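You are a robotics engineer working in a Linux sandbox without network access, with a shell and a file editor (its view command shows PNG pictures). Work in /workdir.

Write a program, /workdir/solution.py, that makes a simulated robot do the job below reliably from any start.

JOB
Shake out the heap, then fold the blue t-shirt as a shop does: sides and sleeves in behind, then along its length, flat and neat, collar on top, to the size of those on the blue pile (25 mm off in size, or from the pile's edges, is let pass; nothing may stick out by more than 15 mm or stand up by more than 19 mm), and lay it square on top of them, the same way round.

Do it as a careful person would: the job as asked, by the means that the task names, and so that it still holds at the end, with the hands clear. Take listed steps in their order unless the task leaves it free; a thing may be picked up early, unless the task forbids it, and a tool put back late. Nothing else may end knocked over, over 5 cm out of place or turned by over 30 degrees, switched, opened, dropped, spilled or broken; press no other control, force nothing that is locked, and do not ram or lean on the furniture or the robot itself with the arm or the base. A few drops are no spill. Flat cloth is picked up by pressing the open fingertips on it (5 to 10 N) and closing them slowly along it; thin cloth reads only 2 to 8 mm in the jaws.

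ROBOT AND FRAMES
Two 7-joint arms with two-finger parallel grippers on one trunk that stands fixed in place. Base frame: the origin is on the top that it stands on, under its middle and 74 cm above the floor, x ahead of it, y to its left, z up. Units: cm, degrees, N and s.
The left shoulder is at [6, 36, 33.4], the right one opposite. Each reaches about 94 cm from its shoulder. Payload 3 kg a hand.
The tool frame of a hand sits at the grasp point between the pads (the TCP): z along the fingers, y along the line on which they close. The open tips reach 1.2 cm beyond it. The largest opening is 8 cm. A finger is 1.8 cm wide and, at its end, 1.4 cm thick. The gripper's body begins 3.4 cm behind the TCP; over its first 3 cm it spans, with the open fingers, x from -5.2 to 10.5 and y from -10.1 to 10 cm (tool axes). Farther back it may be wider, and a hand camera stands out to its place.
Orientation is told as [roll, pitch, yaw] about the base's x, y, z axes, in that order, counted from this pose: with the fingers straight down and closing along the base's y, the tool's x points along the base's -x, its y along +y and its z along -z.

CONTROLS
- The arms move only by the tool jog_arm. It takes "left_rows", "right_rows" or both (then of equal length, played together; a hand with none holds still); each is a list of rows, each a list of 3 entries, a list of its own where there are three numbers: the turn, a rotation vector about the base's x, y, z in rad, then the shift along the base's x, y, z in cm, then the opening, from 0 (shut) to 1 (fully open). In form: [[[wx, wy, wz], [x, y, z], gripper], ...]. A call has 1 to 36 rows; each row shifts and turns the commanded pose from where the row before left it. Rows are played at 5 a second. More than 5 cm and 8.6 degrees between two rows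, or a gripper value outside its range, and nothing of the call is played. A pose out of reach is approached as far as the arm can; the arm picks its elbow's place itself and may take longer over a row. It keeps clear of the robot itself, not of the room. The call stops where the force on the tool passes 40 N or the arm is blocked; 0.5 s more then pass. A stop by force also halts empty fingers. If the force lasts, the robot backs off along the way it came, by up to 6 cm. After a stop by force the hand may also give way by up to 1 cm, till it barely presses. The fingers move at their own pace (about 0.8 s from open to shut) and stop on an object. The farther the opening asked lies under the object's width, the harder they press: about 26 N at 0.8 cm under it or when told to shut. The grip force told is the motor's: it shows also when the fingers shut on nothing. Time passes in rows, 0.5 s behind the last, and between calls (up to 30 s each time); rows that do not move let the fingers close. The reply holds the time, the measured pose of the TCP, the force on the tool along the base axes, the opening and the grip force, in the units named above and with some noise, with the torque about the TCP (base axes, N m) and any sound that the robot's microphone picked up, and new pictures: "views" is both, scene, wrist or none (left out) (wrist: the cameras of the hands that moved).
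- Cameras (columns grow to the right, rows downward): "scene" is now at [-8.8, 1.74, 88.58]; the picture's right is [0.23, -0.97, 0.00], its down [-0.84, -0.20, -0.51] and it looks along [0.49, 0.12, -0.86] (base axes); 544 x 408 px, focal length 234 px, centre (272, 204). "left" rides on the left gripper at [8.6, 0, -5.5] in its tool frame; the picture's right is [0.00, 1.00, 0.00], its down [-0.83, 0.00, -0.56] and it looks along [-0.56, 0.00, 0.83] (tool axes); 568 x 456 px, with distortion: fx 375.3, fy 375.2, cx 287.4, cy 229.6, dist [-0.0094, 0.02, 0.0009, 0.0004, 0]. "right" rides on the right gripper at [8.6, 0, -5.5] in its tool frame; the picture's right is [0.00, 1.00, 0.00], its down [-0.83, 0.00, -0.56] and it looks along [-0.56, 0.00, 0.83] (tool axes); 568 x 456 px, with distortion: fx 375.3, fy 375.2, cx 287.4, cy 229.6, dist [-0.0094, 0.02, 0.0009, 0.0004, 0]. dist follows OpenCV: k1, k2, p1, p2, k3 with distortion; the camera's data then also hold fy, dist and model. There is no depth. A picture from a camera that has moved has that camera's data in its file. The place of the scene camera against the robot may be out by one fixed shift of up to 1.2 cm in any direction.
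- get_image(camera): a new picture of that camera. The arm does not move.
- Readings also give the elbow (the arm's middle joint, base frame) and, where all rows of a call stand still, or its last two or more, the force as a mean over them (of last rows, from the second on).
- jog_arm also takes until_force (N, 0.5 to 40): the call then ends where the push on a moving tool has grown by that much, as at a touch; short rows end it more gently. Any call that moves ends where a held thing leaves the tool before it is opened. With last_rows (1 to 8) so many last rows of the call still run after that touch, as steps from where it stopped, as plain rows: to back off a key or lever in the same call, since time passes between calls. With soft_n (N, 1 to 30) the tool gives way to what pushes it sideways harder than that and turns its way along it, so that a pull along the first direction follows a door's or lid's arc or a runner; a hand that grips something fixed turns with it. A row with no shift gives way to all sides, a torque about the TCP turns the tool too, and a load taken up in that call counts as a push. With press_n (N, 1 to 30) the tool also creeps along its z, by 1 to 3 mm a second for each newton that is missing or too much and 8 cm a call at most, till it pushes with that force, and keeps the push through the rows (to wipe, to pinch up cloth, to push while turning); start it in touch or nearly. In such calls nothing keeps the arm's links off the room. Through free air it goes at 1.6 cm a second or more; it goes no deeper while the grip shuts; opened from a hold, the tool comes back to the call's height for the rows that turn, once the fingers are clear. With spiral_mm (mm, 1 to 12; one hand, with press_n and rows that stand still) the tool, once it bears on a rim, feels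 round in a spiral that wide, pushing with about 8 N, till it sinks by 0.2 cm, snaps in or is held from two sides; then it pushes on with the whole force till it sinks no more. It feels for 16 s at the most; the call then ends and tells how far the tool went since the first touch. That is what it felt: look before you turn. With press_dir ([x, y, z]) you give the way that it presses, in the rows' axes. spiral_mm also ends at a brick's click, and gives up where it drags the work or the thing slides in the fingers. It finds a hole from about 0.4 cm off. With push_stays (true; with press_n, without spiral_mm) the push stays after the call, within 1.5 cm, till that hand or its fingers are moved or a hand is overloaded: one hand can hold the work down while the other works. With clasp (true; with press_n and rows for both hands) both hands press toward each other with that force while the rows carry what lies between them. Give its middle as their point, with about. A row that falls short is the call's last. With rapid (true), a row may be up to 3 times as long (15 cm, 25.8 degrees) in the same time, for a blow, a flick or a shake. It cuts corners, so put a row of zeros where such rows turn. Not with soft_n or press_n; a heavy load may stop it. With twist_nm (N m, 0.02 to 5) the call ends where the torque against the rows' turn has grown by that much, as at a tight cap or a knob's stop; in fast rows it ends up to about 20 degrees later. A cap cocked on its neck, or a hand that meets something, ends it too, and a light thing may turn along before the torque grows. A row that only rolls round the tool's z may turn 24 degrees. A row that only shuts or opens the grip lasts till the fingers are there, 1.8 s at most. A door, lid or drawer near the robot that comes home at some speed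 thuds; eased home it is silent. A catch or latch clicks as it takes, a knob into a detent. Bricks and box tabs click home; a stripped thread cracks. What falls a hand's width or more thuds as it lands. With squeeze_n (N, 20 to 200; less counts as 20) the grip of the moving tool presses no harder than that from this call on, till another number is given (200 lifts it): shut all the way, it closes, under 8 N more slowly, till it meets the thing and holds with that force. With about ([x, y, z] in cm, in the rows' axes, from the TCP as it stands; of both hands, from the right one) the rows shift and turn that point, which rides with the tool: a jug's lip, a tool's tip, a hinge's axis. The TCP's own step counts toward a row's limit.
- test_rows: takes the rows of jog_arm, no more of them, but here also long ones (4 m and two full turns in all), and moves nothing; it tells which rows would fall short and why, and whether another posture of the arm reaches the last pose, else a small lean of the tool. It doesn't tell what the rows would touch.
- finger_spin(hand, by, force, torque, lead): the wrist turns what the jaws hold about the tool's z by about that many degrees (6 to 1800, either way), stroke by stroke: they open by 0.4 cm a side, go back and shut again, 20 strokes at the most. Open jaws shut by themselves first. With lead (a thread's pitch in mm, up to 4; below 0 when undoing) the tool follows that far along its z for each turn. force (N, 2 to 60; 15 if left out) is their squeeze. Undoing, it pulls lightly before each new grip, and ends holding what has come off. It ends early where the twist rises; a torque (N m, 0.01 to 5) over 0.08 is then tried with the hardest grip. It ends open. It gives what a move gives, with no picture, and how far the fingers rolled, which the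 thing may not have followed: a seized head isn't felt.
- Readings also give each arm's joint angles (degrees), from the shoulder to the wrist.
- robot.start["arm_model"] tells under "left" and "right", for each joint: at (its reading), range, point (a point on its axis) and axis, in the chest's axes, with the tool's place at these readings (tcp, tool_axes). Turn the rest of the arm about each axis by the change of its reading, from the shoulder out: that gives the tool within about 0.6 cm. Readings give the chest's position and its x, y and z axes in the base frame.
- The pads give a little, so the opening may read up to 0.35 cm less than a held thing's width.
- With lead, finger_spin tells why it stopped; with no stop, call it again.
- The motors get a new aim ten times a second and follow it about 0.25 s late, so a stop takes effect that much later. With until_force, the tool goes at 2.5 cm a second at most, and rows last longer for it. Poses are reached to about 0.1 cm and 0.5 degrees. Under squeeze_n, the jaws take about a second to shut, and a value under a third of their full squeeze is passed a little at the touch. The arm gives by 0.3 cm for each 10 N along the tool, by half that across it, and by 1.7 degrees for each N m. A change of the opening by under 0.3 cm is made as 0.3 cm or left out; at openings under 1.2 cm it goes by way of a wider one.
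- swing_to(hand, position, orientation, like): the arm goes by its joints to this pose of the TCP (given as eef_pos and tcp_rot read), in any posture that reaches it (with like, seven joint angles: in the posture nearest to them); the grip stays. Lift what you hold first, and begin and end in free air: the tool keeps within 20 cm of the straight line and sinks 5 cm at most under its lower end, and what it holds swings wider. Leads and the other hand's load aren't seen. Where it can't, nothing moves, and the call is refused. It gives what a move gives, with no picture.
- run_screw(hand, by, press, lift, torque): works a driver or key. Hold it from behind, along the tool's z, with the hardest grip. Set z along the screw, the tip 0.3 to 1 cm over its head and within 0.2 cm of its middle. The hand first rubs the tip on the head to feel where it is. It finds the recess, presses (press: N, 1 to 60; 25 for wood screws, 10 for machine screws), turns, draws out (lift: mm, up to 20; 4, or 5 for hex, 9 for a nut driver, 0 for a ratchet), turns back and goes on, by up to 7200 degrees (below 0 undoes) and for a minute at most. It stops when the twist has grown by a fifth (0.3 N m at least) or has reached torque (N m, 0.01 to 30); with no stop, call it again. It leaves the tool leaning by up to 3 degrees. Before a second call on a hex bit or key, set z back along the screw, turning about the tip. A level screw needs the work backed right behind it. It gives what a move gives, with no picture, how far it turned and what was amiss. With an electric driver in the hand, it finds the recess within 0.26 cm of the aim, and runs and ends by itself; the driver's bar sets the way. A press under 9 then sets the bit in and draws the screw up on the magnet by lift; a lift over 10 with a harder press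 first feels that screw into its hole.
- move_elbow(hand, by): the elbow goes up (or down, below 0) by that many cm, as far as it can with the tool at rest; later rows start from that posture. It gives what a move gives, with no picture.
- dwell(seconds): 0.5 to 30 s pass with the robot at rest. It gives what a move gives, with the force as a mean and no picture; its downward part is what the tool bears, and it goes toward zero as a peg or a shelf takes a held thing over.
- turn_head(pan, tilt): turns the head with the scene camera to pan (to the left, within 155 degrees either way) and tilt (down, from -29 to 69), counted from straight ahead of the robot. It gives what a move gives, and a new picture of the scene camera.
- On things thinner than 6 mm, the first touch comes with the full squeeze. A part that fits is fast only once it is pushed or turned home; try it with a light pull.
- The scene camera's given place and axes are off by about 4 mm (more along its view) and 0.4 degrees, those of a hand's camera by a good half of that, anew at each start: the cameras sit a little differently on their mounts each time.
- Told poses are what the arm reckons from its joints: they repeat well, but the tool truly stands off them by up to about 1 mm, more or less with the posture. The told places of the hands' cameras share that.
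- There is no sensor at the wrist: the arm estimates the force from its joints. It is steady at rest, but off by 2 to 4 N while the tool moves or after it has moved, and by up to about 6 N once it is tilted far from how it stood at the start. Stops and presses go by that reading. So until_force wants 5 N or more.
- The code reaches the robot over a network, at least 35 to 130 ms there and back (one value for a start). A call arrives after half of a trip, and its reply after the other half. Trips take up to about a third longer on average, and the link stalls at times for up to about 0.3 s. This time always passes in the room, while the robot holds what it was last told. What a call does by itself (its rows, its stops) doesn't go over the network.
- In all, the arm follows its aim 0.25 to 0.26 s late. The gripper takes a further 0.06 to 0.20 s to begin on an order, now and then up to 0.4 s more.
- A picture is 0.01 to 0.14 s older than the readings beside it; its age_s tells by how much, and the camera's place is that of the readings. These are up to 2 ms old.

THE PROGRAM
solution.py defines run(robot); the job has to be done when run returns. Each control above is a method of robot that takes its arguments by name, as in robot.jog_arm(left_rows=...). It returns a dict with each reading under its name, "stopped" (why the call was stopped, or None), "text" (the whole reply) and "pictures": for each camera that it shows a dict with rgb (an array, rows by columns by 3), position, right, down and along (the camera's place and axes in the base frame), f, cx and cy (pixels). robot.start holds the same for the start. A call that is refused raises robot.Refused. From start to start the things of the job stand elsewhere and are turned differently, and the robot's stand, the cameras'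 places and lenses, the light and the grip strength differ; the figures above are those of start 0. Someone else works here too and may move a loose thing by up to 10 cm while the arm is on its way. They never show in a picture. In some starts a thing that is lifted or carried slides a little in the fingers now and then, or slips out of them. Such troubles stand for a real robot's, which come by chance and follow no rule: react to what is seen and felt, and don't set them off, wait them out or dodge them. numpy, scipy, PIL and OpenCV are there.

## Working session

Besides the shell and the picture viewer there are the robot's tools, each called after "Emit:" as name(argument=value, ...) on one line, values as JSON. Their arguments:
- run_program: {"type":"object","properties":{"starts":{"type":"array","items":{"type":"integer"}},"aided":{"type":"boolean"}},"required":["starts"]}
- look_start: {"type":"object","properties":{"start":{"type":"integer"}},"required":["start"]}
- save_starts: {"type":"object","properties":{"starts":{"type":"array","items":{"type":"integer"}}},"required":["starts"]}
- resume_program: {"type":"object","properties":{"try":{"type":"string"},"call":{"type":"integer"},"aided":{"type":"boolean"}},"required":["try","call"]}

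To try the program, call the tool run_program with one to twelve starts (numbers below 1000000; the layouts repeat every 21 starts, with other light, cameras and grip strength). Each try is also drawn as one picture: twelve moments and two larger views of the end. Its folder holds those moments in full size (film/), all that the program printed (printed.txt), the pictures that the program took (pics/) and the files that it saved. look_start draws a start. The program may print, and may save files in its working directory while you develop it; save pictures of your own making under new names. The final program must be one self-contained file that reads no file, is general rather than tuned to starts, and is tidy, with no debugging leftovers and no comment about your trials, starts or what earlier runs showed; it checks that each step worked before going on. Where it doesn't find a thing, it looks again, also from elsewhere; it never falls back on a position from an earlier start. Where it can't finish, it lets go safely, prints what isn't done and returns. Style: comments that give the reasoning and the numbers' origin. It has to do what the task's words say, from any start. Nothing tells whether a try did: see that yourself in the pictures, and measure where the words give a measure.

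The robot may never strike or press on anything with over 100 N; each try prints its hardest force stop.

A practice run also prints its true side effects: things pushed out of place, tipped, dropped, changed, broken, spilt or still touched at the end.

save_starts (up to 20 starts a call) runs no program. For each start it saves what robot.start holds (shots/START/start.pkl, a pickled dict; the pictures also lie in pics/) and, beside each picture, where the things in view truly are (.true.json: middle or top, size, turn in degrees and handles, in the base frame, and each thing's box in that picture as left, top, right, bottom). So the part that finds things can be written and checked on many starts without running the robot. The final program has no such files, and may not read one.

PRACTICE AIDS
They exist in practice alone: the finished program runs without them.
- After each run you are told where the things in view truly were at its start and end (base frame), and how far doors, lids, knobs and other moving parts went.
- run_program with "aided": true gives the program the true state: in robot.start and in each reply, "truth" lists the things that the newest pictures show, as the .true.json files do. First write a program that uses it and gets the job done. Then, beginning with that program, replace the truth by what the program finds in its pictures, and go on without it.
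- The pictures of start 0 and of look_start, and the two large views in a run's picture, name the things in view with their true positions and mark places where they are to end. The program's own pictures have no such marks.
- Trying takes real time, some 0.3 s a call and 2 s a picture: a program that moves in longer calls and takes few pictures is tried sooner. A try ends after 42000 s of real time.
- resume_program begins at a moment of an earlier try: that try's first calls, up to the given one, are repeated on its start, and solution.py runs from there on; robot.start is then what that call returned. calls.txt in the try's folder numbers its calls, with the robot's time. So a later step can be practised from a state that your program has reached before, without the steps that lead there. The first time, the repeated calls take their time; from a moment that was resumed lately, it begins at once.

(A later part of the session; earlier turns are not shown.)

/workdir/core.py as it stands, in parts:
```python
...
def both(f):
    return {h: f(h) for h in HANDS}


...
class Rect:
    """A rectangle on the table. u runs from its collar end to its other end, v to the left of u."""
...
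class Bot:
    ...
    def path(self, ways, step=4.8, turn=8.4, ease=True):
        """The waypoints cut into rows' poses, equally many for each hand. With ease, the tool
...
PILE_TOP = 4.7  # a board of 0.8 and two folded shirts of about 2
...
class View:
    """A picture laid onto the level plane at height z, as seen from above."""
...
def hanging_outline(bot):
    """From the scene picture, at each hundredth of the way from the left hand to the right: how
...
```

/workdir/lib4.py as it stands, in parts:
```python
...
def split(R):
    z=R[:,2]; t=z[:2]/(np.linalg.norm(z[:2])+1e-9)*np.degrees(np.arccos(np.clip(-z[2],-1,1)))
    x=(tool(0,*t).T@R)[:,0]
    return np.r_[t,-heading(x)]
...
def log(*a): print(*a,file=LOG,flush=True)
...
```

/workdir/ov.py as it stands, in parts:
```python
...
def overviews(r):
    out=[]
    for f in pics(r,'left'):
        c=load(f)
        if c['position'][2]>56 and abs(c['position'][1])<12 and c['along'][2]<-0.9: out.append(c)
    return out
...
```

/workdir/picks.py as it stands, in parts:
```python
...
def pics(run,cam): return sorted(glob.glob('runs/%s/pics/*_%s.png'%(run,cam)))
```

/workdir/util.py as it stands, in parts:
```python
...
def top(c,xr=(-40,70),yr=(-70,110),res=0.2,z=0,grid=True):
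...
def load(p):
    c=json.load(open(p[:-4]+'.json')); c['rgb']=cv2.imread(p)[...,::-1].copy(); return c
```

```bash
    return np.where(cloth, drop, 80).min(0), np.where(cloth, drop, 0).max(0), ink[cloth].mean()


EOF
cat > c_pile.py <<'EOF'
# ---------------------------------------------------------------- the pile

def find_pile(bot):
    """The pile is the blue thing that fills its rectangle. Look closely at what the head sees,
    then along the table."""
    seen = View(bot.state['pictures']['scene'], PILE_TOP).things()
    places = sorted((MAP[thing].mean(0) for thing in seen), key=lambda p: -p[1])
    for x, y in places + [(36, y) for y in (60, 35, 10, -15)]:
        at = np.array([np.clip(x, 30, 42), y])
        view = look(bot, at, PILE_TOP)
        for thing in view.things():
            pile = Rect.around(MAP[thing], 0)
            full = thing.sum() * CELL ** 2 > 0.88 * pile.length * pile.width  # the collar's notch is 5 %
            whole = np.linalg.norm(pile.centre - at) < 14 and 22 < pile.width < pile.length < 42
            ink = pile.local(MAP[thing & view.ink])
            if full and whole and len(ink):
                if np.median(ink[:, 0]) < 0:  # the print lies in the half away from the collar
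                    raise Failed('the pile lies with its collars away from the robot')
                return pile
    raise Failed('the pile was not found')


def fit_outline(cloth, guess):
    """The pile's pose within 12 cm and 30 degrees of the guess that lays its three straight edges
    on the cloth's outline, and the misfit from 0 to 1. The errors are capped, so cloth that
    touches the pile or a hidden stretch of edge does not draw the fit aside."""
    depth = (ndi.distance_transform_edt(cloth) - ndi.distance_transform_edt(~cloth)) * CELL
    a, b = guess.length / 2, guess.width / 2
    edge = [(x, y) for x in np.linspace(6 - a, a - 1, 14) for y in (-b, b)]
    edge += [(a, y) for y in np.linspace(1 - b, b - 1, 14)]
    inner = [(x, y) for x in np.linspace(6 - a, a - 2, 4) for y in np.linspace(2 - b, b - 2, 4)]
    x, y = np.array(edge + inner).T
    best = np.r_[guess.centre, guess.angle]
    for reach, cap in ((12, 3), (2, 1.5), (0.5, 0.8)):
        steps = np.linspace(-reach, reach, 13)
        poses = best + np.stack(np.meshgrid(steps, steps, 2.5 * steps), -1).reshape(-1, 3)
        cos, sin = unit(poses[:, 2:])
        places = np.array([poses[:, :1] + cos * x - sin * y, poses[:, 1:2] + sin * x + cos * y])
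        error = ndi.map_coordinates(depth, (MAP[0, 0, :, None, None] - places) / CELL, order=1, mode='nearest')
        error[:, len(edge):] = np.minimum(error[:, len(edge):], 0)
        misfit = np.minimum(np.abs(error), cap).mean(1) / cap
        best = poses[misfit.argmin()]
    return guess.moved(best[:2], best[2]), misfit.min()


def see_pile(bot, z):
    """Measure where the pile is now; look from other places if its outline does not fit."""
    fits = []
    for shift in ((0, 0), (0, 12), (0, -12)):
        fits.append(fit_outline(look(bot, bot.pile.centre + shift, z).cloth, bot.pile))
        bot.pile, misfit = min(fits, key=lambda fit: fit[1])
        if misfit < 0.5:
            return
    if misfit > 0.65:
        raise Failed('the pile is not where it should be')


COLLAR_END, RIGHT_SIDE, FOLD_END, LEFT_SIDE = 0, 90, 180, -90  # the way a push on it goes, from u


def push(bot, goal, face):
    """Slide the pile toward a pose with the left hand's open fingers flat against one face.
    A sliding plate turns by spot * way / r^2 when pushed at that spot beside its middle, with
    r^2 = 132 the square of the mean distance of its underside from the middle. Pushed there, it
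    stays against both fingers and follows the hand."""
    pile = bot.pile
    half, other = pile.length / 2 - 0.5, pile.width / 2  # the collar's tips are not the pile's end
    if face in (LEFT_SIDE, RIGHT_SIDE):
        half, other = other, half
    outermost = 0.5 * other  # both fingers, 5.4 cm to each side, must meet the board
    turn = goal.angle - pile.angle
    ahead, aside = Rect(pile.centre, pile.angle + face + turn / 2).local(goal.centre)
    if ahead < 0.5:
        raise Failed('the pile cannot be pushed there')
    aside = np.clip(aside, -ahead / 4, ahead / 4)  # more of a slant, and the fingers would slide
    most = (outermost + 2) * ahead  # the push may act 2 cm off the middle between the fingers
    turn = np.clip(turn, *np.degrees((np.array([-most, most]) - half * aside) / 132))
    spot = np.clip(-(132 * np.radians(turn) + half * aside) / ahead, -outermost, outermost)

    def pushed(t):
        centre = Rect(pile.centre, pile.angle + face + turn * t / 2).at(ahead * t, aside * t)
        return Rect(centre, pile.angle + face + turn * t)

    def hand(t, gap, z):
        # Leant by 38 degrees, the gripper's body stays off the shirts; its fingertips then stand
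        # 2 cm ahead of the TCP and, at z = 1.7, low enough to bear on the board.
        at = pushed(t)
        return np.r_[at.at(-half - gap - 2.05, spot), z], tool(at.angle - 182, *38 * at.u), 1

    down, slide = hand(0, 2.5, 1.7), [hand(t, 0, 1.7) for t in np.linspace(0, 1, 7)]
    away = [hand(1, 2.5, 2), hand(1, 3.5, 9), hand(1, 3.5, 17)]
    away[-1][0][0] = max(away[-1][0][0], 43)  # nearer to the shoulder the elbow would fold up
    bot.move(left=hand(0, 2.5, 17), ease=False, **FAST)
    bot.prepare(ease=False, left=[down] + slide + away)
    bot.move(left=hand(0, 2.5, 9), ease=False)
    if bot.move(left=down, ease=False, step=1, touch=True, until_force=10):
        raise Failed('something lies where the fingers should go down')
    bot.pile = pile.moved(pushed(0.5).centre, pile.angle + turn / 2)  # the best guess if it is cut short
    bot.move(left=slide, ease=False, step=1.5)
    bot.pile = pile.moved(pushed(1).centre, pile.angle + turn)
    bot.move(left=away, ease=False)


def steer(bot, next_push, z):
    """Push and look, till next_push(pile) asks for no more."""
    for _ in range(8):
        order = next_push(bot.pile)
        if order is None:
            return
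        try:
            push(bot, *order)
        except Failed as why:
            print('A push went wrong:', why)
            withdraw(bot)
        see_pile(bot, z)
    raise Failed('the pile could not be brought to its place')


def turning_push(pile, face, angle):
    """The shortest push on that face that turns the pile to this angle: about 1 cm for each
    5 degrees, slanted to help the turn."""
    turn = angle - pile.angle
    way = Rect(pile.centre, pile.angle + face + turn / 2)
    return pile.moved(way.at(abs(turn) / 5, -turn / 22), angle), face


def fetch_pile(bot, packet):
    """Bring the pile in line with the folded shirt, collar end toward it. The gap of 9 cm leaves
    room for the hands, and for the shirt's lower half to straighten before it meets the pile."""
    see_pile(bot, PILE_TOP)
    bot.home = bot.pile
    goal = bot.pile.moved(packet.at((packet.length + bot.pile.length) / 2 + 9, 0), 90)

    def next_push(pile):
        if pile.angle < 45 and pile.centre[1] > 28:
            # Far enough out and in for its corners to pass the left arm's foot as it turns.
            return pile.moved((44, 22), 18), LEFT_SIDE
        if pile.angle < 65:
            return turning_push(pile, RIGHT_SIDE, 88)
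        if pile.centre[1] > goal.centre[1] + 2.5:
            return goal, FOLD_END

    steer(bot, next_push, PILE_TOP)


def return_pile(bot, z):
    """Slide the pile back to within 2 cm and 8 degrees of where it stood."""
    home = bot.home
    # Turning back takes it 10 cm toward the robot and 15 cm to the right.
    staging = home.moved((home.centre[0] + 10, min(home.centre[1] + 8, 60)), 88)

    def next_push(pile):
        if pile.angle > home.angle + 40:
            if pile.angle > 65 and pile.centre[1] < staging.centre[1] - 8:
                return staging, COLLAR_END
            return turning_push(pile, FOLD_END, home.angle)
        along, aside = pile.local(home.centre)
        if abs(aside) > max(1.5, -along):
            return home, RIGHT_SIDE if aside > 0 else LEFT_SIDE
        if along < -1.5:
            return home, FOLD_END

    steer(bot, next_push, z)
    bot.home = None


EOF
cat > d_cloth.py <<'EOF'
# ---------------------------------------------------------------- handling cloth

def pinch(bot, targets, opening=1.0):
    """Press the open fingertips on the cloth and close them; targets is {hand: (TCP, tool axes)}.
    The tips reach 1.2 cm past the TCP and the arm gives 0.3 cm for 10 N, so a TCP at 1.2 to 1.6,
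    by the cloth's thickness, presses with 5 to 10 N."""
    poses = {}
    for h, (p, R) in targets.items():
        # Lean only about the closing line, so that both fingers touch, and keep their edges' height.
        R = bot.arm[h].eased(np.add(p, [0, 0, 3]), R, axis=R[:, 1])
        poses[h] = np.add(p, [0, 0, 1.2 * (-R[2, 2] - 1) + 0.9 * abs(R[2, 0])]), R
    bot.move(**{h: (p + [0, 0, 7], R, opening) for h, (p, R) in poses.items()}, **FAST)
    bot.move(**{h: [(p + [0, 0, 1.2], R, opening), (p, R, opening)] for h, (p, R) in poses.items()},
             ease=False, touch=True)
    if bot.jog(poses, [0])['stopped']:  # too much cloth under the tips: ease off
        bot.jog(poses, [0.15, 0])
    bot.check_hold(poses)


def shake(bot, hands, views='none'):
    bot.jog(hands, [-11, 0, 11, 0] * 2, rapid=True, views=views)
    bot.check_hold(hands)


def widen(bot, span, **options):
    """Draw the hands apart along y to that span. The knit takes about 1.3 N for each cm of stretch,
    so 12 N ends it harmlessly where the cloth between them is shorter than supposed."""
    more = (span - bot.pos('left')[1] + bot.pos('right')[1]) / 2
    bot.move(**both(lambda h: (bot.pos(h) + [0, SIDE[h] * more, 0], None, 0)),
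             step=0.5, ease=False, touch=True, until_force=12, **options)
    bot.check_hold()


def release(bot, opening, *shifts):
    """Open no wider than needed and leave by these shifts, so as not to disturb the cloth."""
    at = both(bot.pos)
    bot.move(**both(lambda h: [(None, None, opening)] + [(at[h] + s, None, opening) for s in shifts]), ease=False)


def withdraw(bot):
    """After a failure: set down what is held, and take the arms up to where they began."""
    start = bot.robot.start
    steps = (lambda h: ([40, bot.pos(h)[1], min(bot.pos(h)[2], 20)], None, 0) if bot.holds(h) else (None,) * 3,
             lambda h: (None, None, 1),
             lambda h: ([max(bot.pos(h)[0], 38), bot.pos(h)[1], max(bot.pos(h)[2], 24)], None, 1))
    for step in steps:
        try:
            bot.move(**both(step), touch=True)
        except Failed:
            continue
    waiting = [h for h in HANDS if not bot.swing(h, start, start[h + '_joint angles'])]
    for h in waiting:  # the other arm may have been in its way
        bot.swing(h, start, start[h + '_joint angles'])


# ---------------------------------------------------------------- shaking out

SIDE_SPAN = 54.6  # hem corner to sleeve corner along one side, just taut, with the lead below
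LONG_SPAN = 66.0  # sleeve to sleeve; the diagonal is 71
LEAD = 10.0  # the sleeve's corner stands out this far past the side seam, so it is held higher


def pick_up(bot):
    """Take the loose shirt with the right hand by the tip that lies farthest from its middle."""
    for at in ((39, 12), (39, -16), (39, 38)):
        bot.move(right=ASIDE, **FAST)
        things = look(bot, at, 1.0, height=42).things(bot.pile)
        if things and things[0].sum() * CELL ** 2 > 250:  # even a tight heap covers more
            break
    else:
        raise Failed('the shirt was not found')
    points = MAP[things[0]]
    middle = points.mean(0)
    points = points[(points[:, 0] > 18) & (points[:, 0] < 56) & (np.abs(points[:, 1] + 2) < 38)]  # in reach
    if not len(points):
        raise Failed('the shirt lies out of reach')
    spot, way = corner(points, points[np.argmax(np.linalg.norm(points - middle, axis=1))] - middle)
    R = tool(nearest_angle(way + 90, 45, 180))
    bot.move(left=([47, 42, 40], across('left'), 1), right=([40, -12, 28], R, 1), **FAST)
    bot.move(right=([*spot, 20], R, 1), **FAST)
    pinch(bot, {'right': ([*spot, 1.45], R)})


def take_lowest(bot, hand):
    """Shake the shirt from one hand and trail it over the table. The tip that hung lowest is a
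    corner, and the other hand takes it."""
    s, other, p = SIDE[hand], OTHER[hand], bot.pos(hand)
    middle = 0 if hand == 'right' else -10  # keeps the shirt off the pile
    bot.move(**{hand: [([max(p[0], 36), 0.7 * p[1], max(p[2], 35)], None, 0),
                       ([46, middle - 10 * s, 80], across(hand, 10, 65), 0)],
                other: [(None, None, 1), ([47, -33 * s, 36], across(other), 1)]}, **FAST)
    shake(bot, [hand])
    bot.move(**{hand: ([46, middle + 38 * s, 40], across(hand, -10, 10), 0),
                other: ([46, middle - 18 * s, 30], across(other, 0, -10), 1)}, views='wrist')
    bot.check_hold([hand])
    points = View(bot.state['pictures'][other], 0.5).shirt(bot.pile)[0]
    spot, way = corner(points, [-0.1, -s])
    pinch(bot, {other: ([*spot, 1.3], tool(nearest_angle(way, 90 * s, 180)))})


def hold_up(bot):
    """Stretch the shirt between the hands, shake it, and tell from its outline how it is held.
    Gives that, whether the print faces the robot, and how far the shirt hangs down."""
    def hands(span, lead, middle):
        return both(lambda h: ([47, middle + SIDE[h] * span / 2, 60 + lead * (h == 'right')], across(h, -12, 20), 0))

    apart = np.linalg.norm(bot.pos('left') - bot.pos('right'))
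    bot.move(**hands(np.clip(apart - 1, 26, 50), LEAD, -3), rapid=True, step=7, turn=14)
    widen(bot, SIDE_SPAN, views='scene')
    long = np.median(hanging_outline(bot)[0][35:66]) > 9.5  # a side sags by 5 at most, the others by 15
    if long:
        bot.move(**hands(SIDE_SPAN + 3, 0, 0))
        widen(bot, LONG_SPAN)
    shake(bot, HANDS, views='scene')
    _, depth, ink = hanging_outline(bot)
    printed = ink > 0.008  # the print is 3 to 6 % of the front
    left, right = np.median(depth[18:27]), np.median(depth[74:83])
    if long:
        # Between the sleeves hangs the whole body; beside a hem corner only a narrow wedge.
        if min(np.median(depth[20:30]), np.median(depth[70:80])) > 36:
            return 'sleeves', printed, np.median(depth[30:70])
        if min(left, right) < 30:
            return 'diagonal' if left < right else 'sleeve left', printed, depth.max()
    elif depth.max() > 56:
        # Under a side hangs the body's width of 48, and the other sleeve below that.
        if depth.argmax() > 60 and 33 < np.median(depth[12:30]) < 52:
            return 'side', printed, np.median(depth[10:30])
        if depth.argmax() < 55:
            return 'sleeve left', printed, depth.max()
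    return 'other', printed, depth.max()


def change_corner(bot, hand, toward, depth, look_y):
    """Trail the shirt's lower edge onto the table. While the other hand keeps it up, this one
    lets go and takes the corner that lies farthest that way."""
    s, y = SIDE[hand], both(lambda h: bot.pos(h)[1] - SIDE[h])
    x = 25 if hand == 'right' else 29  # the lowest point touches down here, still within reach
    bot.move(**both(lambda h: [([x, y[h], depth + 4], across(h, -42, 10), 0),
                               ([x + 3, y[h], depth - 3], across(h, -42, 10), 0),
                               ([50, y[h], max(depth + x - 49, 6)], across(h, -15, 10), 0)]))
    bot.check_hold([OTHER[hand]])
    bot.move(**{hand: [(None, None, 1), (bot.pos(hand) + [0, 0, 8], None, 1),
                       ([36, look_y, 32], tool(-80 * s, -20, 14 * s), 1)]}, views='wrist', **FAST)
    spot, way = corner(View(bot.state['pictures'][hand], 0.5).shirt(bot.pile)[0], toward)
    pinch(bot, {hand: ([*spot, 1.3], tool(nearest_angle(way, -45 * s, 90)))})


def shake_out(bot):
    """Work from whatever the hands hold to the side hold with the print toward the robot. The way
    leads from both sleeves to a diagonal, and from a diagonal to a side."""
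    newest = 'left'
    for _ in range(18):
        try:
            holding = [h for h in HANDS if bot.holds(h)]
            if not holding:
                pick_up(bot)
                continue
            if len(holding) == 1:
                newest = OTHER[holding[0]]
                take_lowest(bot, holding[0])
                continue
            hold, printed, depth = hold_up(bot)
            if hold == 'side' and printed:
                return
            if hold == 'other':
                bot.move(**{OTHER[newest]: (None, None, 1)})
            elif hold in ('side', 'sleeves'):
                newest, right_hem = 'left', hold == 'sleeves' and not printed
                change_corner(bot, newest, [-1, -1 if right_hem else 1], depth, -12 if right_hem else 18)
            else:
                newest, diagonal = 'right', hold == 'diagonal'
                change_corner(bot, newest, [-1, 0.6 if diagonal else -0.3], depth, 0 if diagonal else -8)
        except Empty as why:
            print('Taking hold again:', why)
        except Failed as why:
            print('Setting the shirt down:', why)
            withdraw(bot)
    raise Failed('the shirt could not be shaken out')


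# ---------------------------------------------------------------- folding

FAR_EDGE = 53.5  # of the folded shirt; the table ends at 57


def lay_face_up(bot):
    """Let the lower part sink onto the table near the robot, and draw the held side out from there.
    That lays the far half flat, which is where the fold line is."""
    y, lead = both(lambda h: bot.pos(h)[1]), {'left': 0, 'right': LEAD}
    bot.move(**both(lambda h: [([25, y[h], 57 + lead[h]], across(h, -40, 10), 0),
                               ([25, y[h], 32 + lead[h]], across(h, -42, 5), 0),
                               ([25 + lead[h] / 2, y[h], 25 + lead[h] / 2], across(h, -42, 5), 0),
                               ([40 + lead[h], y[h], 10], across(h, -30), 0),
                               ([48 + lead[h], y[h], 3], across(h, -25), 0)]))
    bot.check_hold()
    release(bot, 0.5, [2, 0, 3], [3, 0, 12])


def fold_line(bot):
    """The ends of the line on which the far side folds. The body is 48 wide and the pile 28, so at
    the hem the line runs 9.7 inside the side seam. The shoulder has no such edge and lies askew,
    drawn in by the sleeve: there the line passes 1.8 beyond the end of the print's lowest line."""
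    points, lines = survey(bot, 0.3)
    if not lines:
        raise Failed('the print does not face up')
    hem = points[points[:, 0] > 38, 1].max(initial=-99)
    seam = np.median([extent(points, 1, hem - d)[1] for d in range(5, 18)])
    print_end = max(lines, key=lambda line: line[:, 1].max())[:, 0].max()
    bot.require(13 < seam - print_end < 19, 'the side was not laid flat')  # (48 - 15 of print) / 2
    x = {'left': seam - 9.7, 'right': print_end + 1.8}
    return {'left': np.array([x['left'], extent(points, 0, x['left'])[1]]),
            'right': np.array([x['right'], extent(points, 0, x['right'])[0]])}


def fold_sides(bot):
    """Lift the shirt by the fold line: the far side and sleeve drop behind. Lower it toward the
    robot till just the folded width still hangs, so that the near side and sleeve lie face down,
    and lay the front over them."""
    opening = 0.58  # gathers 4.6 cm: enough to hold both layers, little enough for a sharp fold
    ends = fold_line(bot)
    spots = both(lambda h: ends[h] - [0, 1.6 * SIDE[h]])
    bot.move(**both(lambda h: ([*spots[h], 22], across(h), opening)), **FAST)
    pinch(bot, both(lambda h: ([*spots[h], 1.2], across(h))), opening)

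    width = bot.pile.width + 0.8  # the near fold's bend takes up the extra
    near, hanging = FAR_EDGE - width, width - (4 * opening - 1.2)  # the fold's top is inside the jaws

    def way(span, *stations):
        return both(lambda h: [([x, -7 + SIDE[h] * span / 2, z], across(h, lean), 0) for x, z, lean in stations])

    top = (near + 23, 52, -5)
    lay = [(near + 9, hanging + 11, -25), (near - 2, hanging, -40), (near + 4, hanging - 6, -40),
           (near + hanging - 6, 6, -30), (near + hanging, 2.4, -30)]
    bot.move(**way(np.linalg.norm(bot.pos('left') - bot.pos('right')), (42, 25, -10), top))
    bot.prepare(**way(60, top, *lay))
    widen(bot, 64)  # the line is 66 long, less the two pinches: this draws it straight
    bot.move(**way(bot.pos('left')[1] - bot.pos('right')[1] - 0.7, *lay))
    bot.check_hold()
    release(bot, 0.35, [2.5, 0, 0.3], [5, 0, 1.5], [5, 0, 12])


def see_strip(bot):
    """Check the strip. Gives the half that is to lie on top, as a rectangle as wide as the strip
    is at the fold, and where the print begins in it."""
    points, lines = survey(bot, 1.0)
    pile = bot.pile
    ys = np.arange(points[:, 1].min() + 8, points[:, 1].max() - 3)
    if len(ys) < 40 or not lines:
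        raise Failed('the sides were not folded in')
    slope, x = np.polyfit(ys, [extent(points, 1, y).mean() for y in ys], 1)
    axis = Rect((x, 0), heading((slope, 1)))
    points, ink = axis.local(points), axis.local(np.vstack(lines))
    collar, hem = points[:, 0].min(), points[:, 0].max()
    length = pile.length - 0.9  # the fold's bend adds the rest
    widths = [np.ptp(extent(points, 0, collar + d)) for d in np.arange(8, length)]
    bot.require(abs(np.median(widths) - pile.width) < 2.3, 'the shirt is not as wide as the pile')
    bot.require(np.abs(points[:, 1]).max() < np.median(widths) / 2 + 1.5, 'a corner sticks out at the side')
    bot.require(64 < hem - collar < 2 * length + 2, 'the shirt does not lie at its full length')
    bot.require(abs(ink[:, 1].min() + ink[:, 1].max()) / 2 < 3, 'the print is not in the middle')
    edges = extent(points, 0, collar + length)
    top = Rect(axis.at(collar + length / 2, edges.mean()), axis.angle, length, np.ptp(edges))
    return top, print_start(ink) - [collar + length / 2, edges.mean()]


def print_start(ink):
    """The middle of the print's upper edge, in the axes that its points are given in."""
    return np.array([np.percentile(ink[:, 0], 1), np.mean(np.percentile(ink[:, 1], [1, 99]))])


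def by_the_sides(rect, width, near):
    """Poses for holding a folded shirt of that width by its two sides, 1.6 cm inside them, at a
    place along the rectangle. The hands lean apart to make room for their bodies, and both
    cameras face away from the robot."""
    def pose(hand, along, z, lean=0, stretch=0):
        side = 1 if hand == near else -1
        apart = 5 if hand == near else 20 if hand == 'right' else 12
        return (np.r_[rect.at(along, side * (width - 3.2 + stretch) / 2), z],
                tool(rect.angle + 90, *(lean * rect.u - side * apart * rect.v)), 0)
    return pose


def take_by_the_sides(bot, pose, along, z, opening):
    bot.move(**both(lambda h: (pose(h, along, 24)[0] + [0, 14 * SIDE[h], 0], pose(h, along, 24)[1], opening)), **FAST)
    bot.move(**both(lambda h: (*pose(h, along, 16)[:2], opening)), **FAST)
    pinch(bot, both(lambda h: pose(h, along, z)[:2]), opening)


def leave_by_the_sides(bot, way):
    bot.check_hold()
    release(bot, 0.5, [0, 0, 0], [*way, 4], [*way, 12])
    bot.move(**both(lambda h: (bot.pos(h) + [0, 14 * SIDE[h], 8], None, 1)), **FAST)
    bot.move(left=([48, 30, 40], tool(-30, -10), 1), right=ASIDE, **FAST)


def fold_length(bot, top):
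    """Lift the strip by the fold and carry that over the collar, which draws the hem half in.
    Coming back on an arc about the collar lays the upper half flat over it. The hem half is left
    doubled; it straightens when the shirt is drawn onto the pile."""
    pose, fold = by_the_sides(top, top.width, near='left'), top.length / 2
    take_by_the_sides(bot, pose, fold, 1.4, 0.85)  # a wide bite, to get all six layers
    bot.move(**both(lambda h: [pose(h, fold, 6, 0, 0.6), pose(h, fold - 22, 24, -30 * (h == 'left'), 1)]))
    bot.check_hold()
    bot.move(**both(lambda h: [pose(h, fold - back, z, -15, 1) for back, z in ((11, 24), (4.5, 14), (2.5, 3))]))
    leave_by_the_sides(bot, top.u)


def see_packet(bot, top):
    """Check the folded shirt on the table. Gives its rectangle, as wide as it is at the fold."""
    points = look(bot, top.centre + [0, 12], 2.0).shirt(bot.pile)[0]
    packet = Rect.around(points, top.angle)
    bot.require(abs(packet.length - top.length + 1) < 4 and packet.width < bot.pile.width + 3,
                'the shirt did not fold cleanly along its length')
    edges = extent(packet.local(points), 0, packet.length / 2 - 3)
    return Rect(packet.at(0, edges.mean()), packet.angle, packet.length, np.ptp(edges))


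def draw_onto_pile(bot, packet):
    """Take the folded shirt by its fold and draw it up the pile's collar end and along the pile.
    With the fold held 17 cm up, the trailing half of the shirt keeps to the surface, whose drag
    pulls the layers straight."""
    opening, pile = 0.65, bot.pile
    start, over = by_the_sides(packet, packet.width, 'right'), by_the_sides(pile, packet.width, 'right')
    fold = packet.length / 2 + 0.4 - 4 * opening  # one finger comes down just on the fold
    take_by_the_sides(bot, start, fold, 1.6, opening)
    bot.move(**both(lambda h: [start(h, fold + 1, 6, 0, 0.6), over(h, -20, 17, 0, 1)]))
    bot.check_hold()
    end = pile.length / 2 - 3.6  # the fold unfurls this far ahead of the fingers
    bot.move(**both(lambda h: [over(h, -8, 17, 0, 1), over(h, 4, 17, 5, 1), over(h, end, PILE_TOP + 3, 15, 1)]), step=3)
    leave_by_the_sides(bot, pile.u)


def check_stack(bot, print_place):
    """The shirt has the pile's colour, so its place on the pile is told by its print, and what
    sticks out by the outline of both."""
    pile = bot.pile
    look(bot, pile.centre, STACK_TOP)
    outline, face = (View(bot.state['pictures']['left'], z) for z in (STACK_TOP, PILE_TOP + 2.5))
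    stack = max(outline.things(), key=lambda thing: (pile.outside(MAP[thing]) < 0).sum(), default=None)
    ink = MAP[face.ink & (pile.outside(MAP) < 0)]
    if stack is None or len(ink) < 50:
        raise Failed('the shirt is not seen on the pile')
    bot.require(pile.outside(MAP[stack]).max() < 2.2, 'the shirt sticks out over the pile')
    bot.require(np.abs(print_start(pile.local(ink)) - print_place).max() < 2.5, 'the shirt is not square on the pile')


def clear_pile(bot):
    """Take a badly laid shirt off the pile, and set it down on the right."""
    pile = bot.pile
    for along in (-12, 0, 10):
        spot, R = pile.at(along, 0), across('right')
        if not look(bot, pile.centre, 1.0).things(None):
            continue
        bot.move(left=([47, 55, 40], across('left'), 1), right=([*spot, 22], R, 1), **FAST)
        bot.move(right=([*spot, PILE_TOP + 1], R, 1), step=0.5, touch=True, until_force=7)
        bot.jog(['right'], [0])
        if bot.holds('right'):
            bot.move(right=[([*spot, 45], R, 0), ([42, -32, 40], R, 0), ([42, -32, 12], R, 0), (None, None, 1), ASIDE])
            return
        bot.move(right=[(None, None, 1), ([*spot, 22], R, 1), ASIDE])


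# ---------------------------------------------------------------- the job

ATTEMPTS = 4


def fold_and_stack(bot):
    if bot.home:
        clear_pile(bot)
        see_pile(bot, PILE_TOP)
        return_pile(bot, PILE_TOP)
    shake_out(bot)
    lay_face_up(bot)
    fold_sides(bot)
    top, print_place = see_strip(bot)
    fold_length(bot, top)
    fetch_pile(bot, see_packet(bot, top))
    draw_onto_pile(bot, see_packet(bot, top))
    check_stack(bot, print_place)


def run(robot):
    bot, undone = Bot(robot), []
    try:
        bot.call('turn_head', pan=0, tilt=55)  # takes in the table and a shirt held up over it
        bot.pile = find_pile(bot)
        for attempt in range(1, ATTEMPTS + 1):
            bot.flaws = undone if attempt == ATTEMPTS else None
            try:
                fold_and_stack(bot)
                break
            except Failed as why:
                print(f'Attempt {attempt} failed: {why}')
                withdraw(bot)
        else:
            undone.append('the shirt is not folded and laid on the pile')
        if bot.home:
            return_pile(bot, STACK_TOP)
    except Failed as why:
        undone.append(str(why))
        withdraw(bot)
    print('Not done: ' + '; '.join(undone) if undone else 'The shirt lies folded on the pile.')
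EOF
cat a_robot.py b_see.py c_pile.py d_cloth.py > ../core.py && cd .. && python3 -c "import core" && wc -l core.py; python3 -m pyflakes core.py 2>/dev/null | head
```

```text
1056 core.py
```

```bash
cd /workdir && wc -l src/*.py core.py && tail -30 core.py && grep -c "^def \|^class " core.py && grep "^def \|^class " core.py | sort | uniq -d
```

```text
   376 src/a_robot.py
   112 src/b_see.py
   166 src/c_pile.py
   402 src/d_cloth.py
  1056 core.py
  2112 total
    lay_face_up(bot)
    fold_sides(bot)
    top, print_place = see_strip(bot)
    fold_length(bot, top)
    fetch_pile(bot, see_packet(bot, top))
    draw_onto_pile(bot, see_packet(bot, top))
    check_stack(bot, print_place)


def run(robot):
    bot, undone = Bot(robot), []
    try:
        bot.call('turn_head', pan=0, tilt=55)  # takes in the table and a shirt held up over it
        bot.pile = find_pile(bot)
        for attempt in range(1, ATTEMPTS + 1):
            bot.flaws = undone if attempt == ATTEMPTS else None
            try:
                fold_and_stack(bot)
                break
            except Failed as why:
                print(f'Attempt {attempt} failed: {why}')
                withdraw(bot)
        else:
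            undone.append('the shirt is not folded and laid on the pile')
        if bot.home:
            return_pile(bot, STACK_TOP)
    except Failed as why:
        undone.append(str(why))
        withdraw(bot)
    print('Not done: ' + '; '.join(undone) if undone else 'The shirt lies folded on the pile.')
56
```

```bash
cd /workdir && cat ov.py picks.py; ls runs/016_start3/pics | grep -v json | tr '\n' ' '; echo; ls runs/014_start0/pics | grep -v json | tr '\n' ' '; python3 -c "
import pickle;s=pickle.load(open('shots/0/start.pkl','rb'));print({k:type(v) for k,v in s['pictures']['left'].items()})"
```

```text
import sys
from util import *; from picks import *; from montage import montage
def overviews(r):
    out=[]
    for f in pics(r,'left'):
        c=load(f)
        if c['position'][2]>56 and abs(c['position'][1])<12 and c['along'][2]<-0.9: out.append(c)
    return out
def mark(im,T,xr,yr,res):
    for k,p in enumerate(T): cv2.putText(im,str(k),(int((yr[1]-p[1])/res)-4,int((xr[1]-p[0])/res)+4),0,0.45,(0,255,0),1)
def truths(r):
    C=calls(r); return [t for n,l,t in C if t is not None and re.search(r'L \[4[23]\.\d+, -?[012]\.\d+, 5[01]\.',l)]
if __name__=='__main__':
    run=sys.argv[1]; ims=[]; lab=[]
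    for s in sys.argv[2:]:
        r='%s_start%s'%(run,s); O=overviews(r); TT=truths(r)
        for k in range(3):
            if k<len(O):
                xr,yr=(12,62),(-46,30); im=top(O[k],xr,yr,res=0.14,z=0.3)
                if k<len(TT): mark(im,TT[k],xr,yr,0.14)
                im=np.clip(im*1.25,0,255).astype(np.uint8)
            else: im=np.zeros((357,543,3),np.uint8)
            ims.append(im); lab.append('%s'%s)
    montage(ims,'/tmp/m.png',3,543,lab)
import re,glob,json,sys
import numpy as np
def calls(run):
    """list of (n, line, truth or None)"""
    out=[]
    for l in open('runs/%s/log.txt'%run):
        m=re.match(r'(\d+) (\w+) t=',l)
        if m: out.append([int(m.group(1)),l,None])
        elif l.startswith('   truth') and out:
            a=re.findall(r'-?\d+\.\d+',l); out[-1][2]=np.array(a[:15],float).reshape(5,3)
    return out
def pics(run,cam): return sorted(glob.glob('runs/%s/pics/*_%s.png'%(run,cam)))
060_left.png 060_right.png 060_scene.png 066_left.png 066_right.png 067_left.png 067_right.png 068_scene.png 074_left.png 079_scene.png 081_left.png 086_scene.png 088_left.png 094_left.png 094_right.png 095_left.png 095_right.png 097_scene.png 098_scene.png 099_scene.png 101_left.png 101_right.png 101_scene.png 107_left.png 109_left.png 112_scene.png 
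000_left.png 000_right.png 000_scene.png 001_scene.png 002_left.png 003_left.png 003_right.png 012_scene.png 013_left.png 013_right.png 013_scene.png 029_scene.png 030_scene.png 031_right.png 031_scene.png 042_scene.png 046_scene.png 048_left.png 048_right.png 048_scene.png 051_left.png 051_right.png 052_left.png 052_right.png 057_scene.png 058_scene.png 059_left.png 059_right.png 059_scene.png 061_left.png 061_right.png 061_scene.png 066_scene.png 068_left.png 074_left.png 074_right.png 075_left.png 075_right.png 077_scene.png 078_scene.png 079_scene.png 081_scene.png 082_left.png 082_right.png 082_scene.png 085_left.png {'position': <class 'numpy.ndarray'>, 'right': <class 'numpy.ndarray'>, 'down': <class 'numpy.ndarray'>, 'along': <class 'numpy.ndarray'>, 'f': <class 'float'>, 'cx': <class 'float'>, 'cy': <class 'float'>, 'fy': <class 'float'>, 'dist': <class 'numpy.ndarray'>, 'model': <class 'str'>, 'age_s': <class 'float'>, 'rgb': <class 'numpy.ndarray'>}
```

```bash
mkdir -p /workdir/t && cd /workdir && cat > t/see.py <<'EOF'
import sys,re,glob,time,pickle; sys.path.insert(0,'/workdir')
import numpy as np, core
from core import *
from util import load
from ov import overviews
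from picks import pics
np.set_printoptions(precision=1,suppress=True)
Rect.__repr__=lambda s:'Rect(%.1f %.1f a=%.1f %.1fx%.1f)'%(*s.centre,s.angle,s.length,s.width)
class Fake(Bot):
    def __init__(s,state,left=None): s.state=state; s.flaws=[]; s.pile=None; s.left=left; s.grip=both(lambda h:0); s.looks=[]
    def move(s,**k):
        if k.get('views'): s.state={'pictures':{'left':s.left}}; s.looks.append(np.round(k['left'][0][:2]) if isinstance(k['left'],tuple) else None)
if __name__=='__main__':
  for k in range(12):
    r='014_start%d'%k; b=Fake({'pictures':{'scene':load('runs/%s/pics/001_scene.png'%r)}},load('runs/%s/pics/002_left.png'%r))
    t=time.time(); b.pile=find_pile(b); print(k,b.pile,b.looks,'%.2fs'%(time.time()-t),fit_outline(View(b.left,PILE_TOP).cloth,b.pile))
    O=overviews(r)
    for f,c in zip((fold_line,see_strip),O):
        b.left=c; b.flaws=[]; t=time.time()
        try: print('   ',f.__name__,f(b),b.flaws,'%.2fs'%(time.time()-t))
        except Failed as e: print('   ',f.__name__,'FAILED',e)
    L=open('runs/%s/log.txt'%r).read().split('\n'); H=[]
    for l in L:
        m=re.match(r'(\d+) (\w+) t=([\d.]+) real=(\d+) L (\[.*?\]) .* R (\[.*?\]) ',l)
        if m: last=(eval(m[5]),eval(m[6]))
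        if l.startswith('hang'): H.append((l[:40],last))
    for name,(A,B) in H:
        best=None
        for f in pics(r,'scene'):
            b.state={'pictures':{'scene':load(f)},'left_eef_pos':A,'right_eef_pos':B}
            try: top,d,ink=hanging_outline(b)
            except Failed: continue
            sc=top[3:8].sum()+top[-8:-3].sum()
            if best is None or sc<best[0]: best=(sc,np.median(top[35:66]),ink,d[5::10])
        print('   ',name,'sag %.1f ink %.3f'%best[1:3],best[3])
  b=Fake({},load('runs/016_start3/pics/074_left.png')); b.pile=Rect((35.1,51.9),1.7,35.3,27.6)
  print(see_packet(b,Rect((40,-25),90,34.3,25)),b.flaws)
  b=Fake({},load('runs/016_start3/pics/107_left.png')); b.pile=Rect((32.4,32.5),64.3,35.3,27.6)
  check_stack(b,np.array([2.0,0])); print(b.flaws)
EOF
python3 t/see.py
```

```text
0 Rect(35.1 59.6 a=0.7 35.0x27.5) [array([48., 60.])] 0.06s (Rect(35.1 59.7 a=0.7 35.0x27.5), np.float64(0.24501909901558627))
    fold_line {'left': array([40. , 16.5]), 'right': array([ 35.8, -34.8])} [] 0.05s
    see_strip (Rect(38.7 -24.7 a=89.8 34.1x21.5), array([ 2. , -0.1])) ['the shirt is not as wide as the pile', 'a corner sticks out at the side'] 0.05s
    hang diagonal span 78.2 print 0.000 [ 1  sag 0.0 ink 0.000 [ 1.   6.5 14.5 41.  41.  40.5 39.5 37.5 31.5 29. ]
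    hang side span 47.9 print 0.056 [41 37 3 sag 4.5 ink 0.045 [41.  37.  39.5 42.5 45.  48.  50.  52.  61.5 60. ]
1 Rect(34.9 62.0 a=4.4 35.0x27.5) [array([46., 59.])] 0.06s (Rect(34.8 62.1 a=4.4 35.0x27.5), np.float64(0.21695099506818682))
    fold_line {'left': array([45.5, 16. ]), 'right': array([ 41., -36.])} [] 0.06s
    see_strip (Rect(43.0 -19.5 a=96.0 34.1x29.8), array([ 1.6, -1.6])) ['a corner sticks out at the side'] 0.06s
    hang sleeves span 63.2 print 0.040 [ 6 2 sag 0.0 ink 0.033 [ 6.  26.5 55.5 54.5 53.  52.5 51.5 50.5 49.5 50.5]
    hang diagonal span 79.0 print 0.000 [ 2  sag 1.0 ink 0.000 [ 2.5  8.  16.5 40.5 43.  42.5 41.  37.5 31.  22. ]
    hang side span 53.3 print 0.047 [ 1 12 4 sag 3.0 ink 0.038 [ 1.5 12.5 42.5 45.  46.  47.5 49.  50.5 70.5 56.5]
2 Rect(34.4 57.2 a=2.9 35.1x27.5) [array([49., 50.])] 0.06s (Rect(34.2 57.2 a=2.7 35.1x27.5), np.float64(0.255178612603468))
    hang diagonal span 76.9 print 0.000 [ 1  sag 0.5 ink 0.000 [ 1.   7.5 15.  22.  26.5 26.5 26.5 22.5 18.  12. ]
    hang diagonal span 78.7 print 0.000 [ 0  sag 0.5 ink 0.000 [ 0.5  7.  14.5 21.5 26.5 26.5 26.  22.5 17.5 11.5]
3 Rect(35.1 51.9 a=1.7 35.3x27.6) [array([46., 50.])] 0.06s (Rect(34.9 51.8 a=0.9 35.3x27.6), np.float64(0.2834797179264206))
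    fold_line {'left': array([42.3, 23. ]), 'right': array([ 38.8, -35. ])} [] 0.05s
    see_strip (Rect(40.2 -24.3 a=90.3 34.4x24.3), array([ 1.3, -1.8])) ['the shirt is not as wide as the pile'] 0.06s
    hang diagonal span 67.1 print 0.000 [ 5  sag 7.0 ink 0.000 [ 5.5 15.  23.5 49.  49.  49.5 49.  47.5 45.5 36. ]
    hang side span 55.0 print 0.043 [40 41 4 sag 4.0 ink 0.035 [40.5 41.5 43.5 46.  47.  49.  52.  67.  64.5 54.5]
4 Rect(33.4 56.4 a=-5.6 34.8x27.2) [array([47., 54.])] 0.06s (Rect(33.1 56.3 a=-6.7 34.8x27.2), np.float64(0.24533382311303817))
    fold_line {'left': array([42.5, 20.5]), 'right': array([ 43.3, -34.8])} ['the side was not laid flat'] 0.05s
    see_strip (Rect(38.4 -25.6 a=89.3 33.9x25.3), array([ 2.5, -1.9])) [] 0.05s
    hang diagonal span 73.6 print 0.000 [ 2  sag 0.0 ink 0.000 [ 2.   9.5 18.5 43.5 43.  42.  41.5 39.  33.  30.5]
    hang side span 53.2 print 0.037 [15 37 4 sag 2.0 ink 0.030 [15.  37.5 41.  43.  44.  44.5 45.5 49.5 63.5 53. ]
5 Rect(33.5 59.0 a=-4.8 35.2x27.6) [array([47., 56.])] 0.05s (Rect(33.3 59.0 a=-5.0 35.2x27.6), np.float64(0.26120976116433064))
    fold_line {'left': array([46.3, 21.2]), 'right': array([ 43., -35.])} [] 0.06s
    see_strip (Rect(41.6 -25.1 a=92.4 34.3x28.3), array([1.3, 0.4])) ['a corner sticks out at the side'] 0.06s
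    hang diagonal span 76.5 print 0.000 [ 1  sag 0.0 ink 0.000 [ 1.5  8.  16.5 43.  42.  40.5 39.5 37.5 31.5 30. ]
    hang side span 56.0 print 0.042 [ 2 40 4 sag 2.5 ink 0.035 [ 2.5 40.  41.  42.5 45.  48.  51.5 56.5 59.5 60.5]
6 Rect(33.4 59.5 a=7.0 35.4x27.8) [array([46., 56.])] 0.06s (Rect(33.2 59.5 a=6.4 35.4x27.8), np.float64(0.25227343686180687))
    hang sleeve left span 78.5 print 0.000 [ sag 0.5 ink 0.000 [ 2.   7.5 15.5 29.5 20.  12.5 10.   8.   5.5  4. ]
    hang other span 43.6 print 0.015 [ 5 27  sag 2.0 ink 0.012 [ 5.  27.5 48.  48.5 49.5 50.  49.5 49.  51.5 58. ]
7 Rect(33.9 57.3 a=3.2 35.6x27.9) [array([48., 57.])] 0.06s (Rect(33.7 57.2 a=2.3 35.6x27.9), np.float64(0.2837199960372185))
    hang diagonal span 77.3 print 0.000 [ 2  sag 0.0 ink 0.000 [ 2.5  8.5 16.5 42.5 42.  40.5 39.5 38.  31.5 23.5]
    hang side span 52.9 print 0.034 [ 2 38 3 sag 2.5 ink 0.028 [ 2.  38.  39.5 42.  44.  46.5 49.  52.5 66.5 53.5]
8 Rect(32.3 59.7 a=14.0 35.0x27.6) [array([45., 56.])] 0.06s (Rect(32.2 59.7 a=13.6 35.0x27.6), np.float64(0.23343821389961786))
    fold_line {'left': array([44. , 22.8]), 'right': array([ 37.5, -36.8])} [] 0.06s
    see_strip (Rect(39.0 -24.3 a=88.8 34.1x25.3), array([ 0.7, -1.8])) [] 0.06s
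    hang diagonal span 70.2 print 0.000 [ 3  sag 3.0 ink 0.000 [ 3.5 11.5 20.5 47.  47.5 47.5 47.5 45.5 43.5 33. ]
    hang side span 54.5 print 0.042 [35 41 4 sag 4.0 ink 0.035 [35.  41.5 46.  48.  48.  49.  51.  61.  63.5 58. ]
9 Rect(32.4 61.6 a=8.9 35.3x27.7) [array([45., 59.])] 0.06s (Rect(32.3 61.7 a=8.5 35.3x27.7), np.float64(0.254008113718887))
    fold_line {'left': array([41. , 16.5]), 'right': array([ 40. , -35.8])} ['the side was not laid flat'] 0.05s
    see_strip (Rect(39.8 -22.8 a=91.0 34.4x32.0), array([ 2.1, -5.5])) ['the shirt is not as wide as the pile', 'the print is not in the middle'] 0.06s
    hang sleeves span 68.3 print 0.053 [ 4   sag 0.0 ink 0.043 [ 4.   8.5 49.  49.5 49.5 50.  49.5 49.  48.   5. ]
    hang diagonal span 78.5 print 0.000 [ 1  sag 1.5 ink 0.000 [ 1.5  8.5 16.5 38.  42.5 41.5 39.  36.5 30.  20.5]
    hang side span 53.2 print 0.057 [ 1  9 4 sag 2.5 ink 0.045 [ 1.5  9.  41.5 43.5 44.5 45.  46.  47.  68.5 49. ]
10 Rect(35.1 48.8 a=0.0 35.2x27.5) [array([47., 46.])] 0.06s (Rect(34.9 48.7 a=-1.7 35.2x27.5), np.float64(0.28100431019153116))
    fold_line {'left': array([46.3, 21.5]), 'right': array([ 39.5, -35. ])} [] 0.06s
    hang diagonal span 78.8 print 0.000 [ 3  sag 0.0 ink 0.000 [ 3.   9.5 18.5 44.  43.5 41.5 40.  38.  31.  23.5]
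    hang side span 58.4 print 0.039 [32 38 4 sag 2.5 ink 0.032 [32.  38.5 43.  44.  45.  44.  58.  64.5 51.5 51. ]
11 Rect(32.4 62.4 a=-12.5 35.5x27.8) [array([48., 59.])] 0.06s (Rect(32.2 62.4 a=-12.5 35.5x27.8), np.float64(0.2506908631420797))
    fold_line {'left': array([43.5, 23. ]), 'right': array([ 39.5, -33.5])} [] 0.05s
    see_strip (Rect(40.7 -24.9 a=89.7 34.6x25.5), array([ 1.2, -2.9])) ['the print is not in the middle'] 0.06s
    hang diagonal span 75.6 print 0.000 [ 1  sag 0.5 ink 0.000 [ 1.   9.5 18.5 44.  44.  43.  42.5 40.5 35.  33. ]
    hang side span 57.1 print 0.039 [ 0 39 4 sag 1.5 ink 0.032 [ 0.5 39.  40.5 42.  43.  44.5 47.  67.  51.5 52. ]
Rect(40.5 -25.5 a=92.3 31.3x25.5) []
['the shirt sticks out over the pile', 'the shirt is not square on the pile']
```

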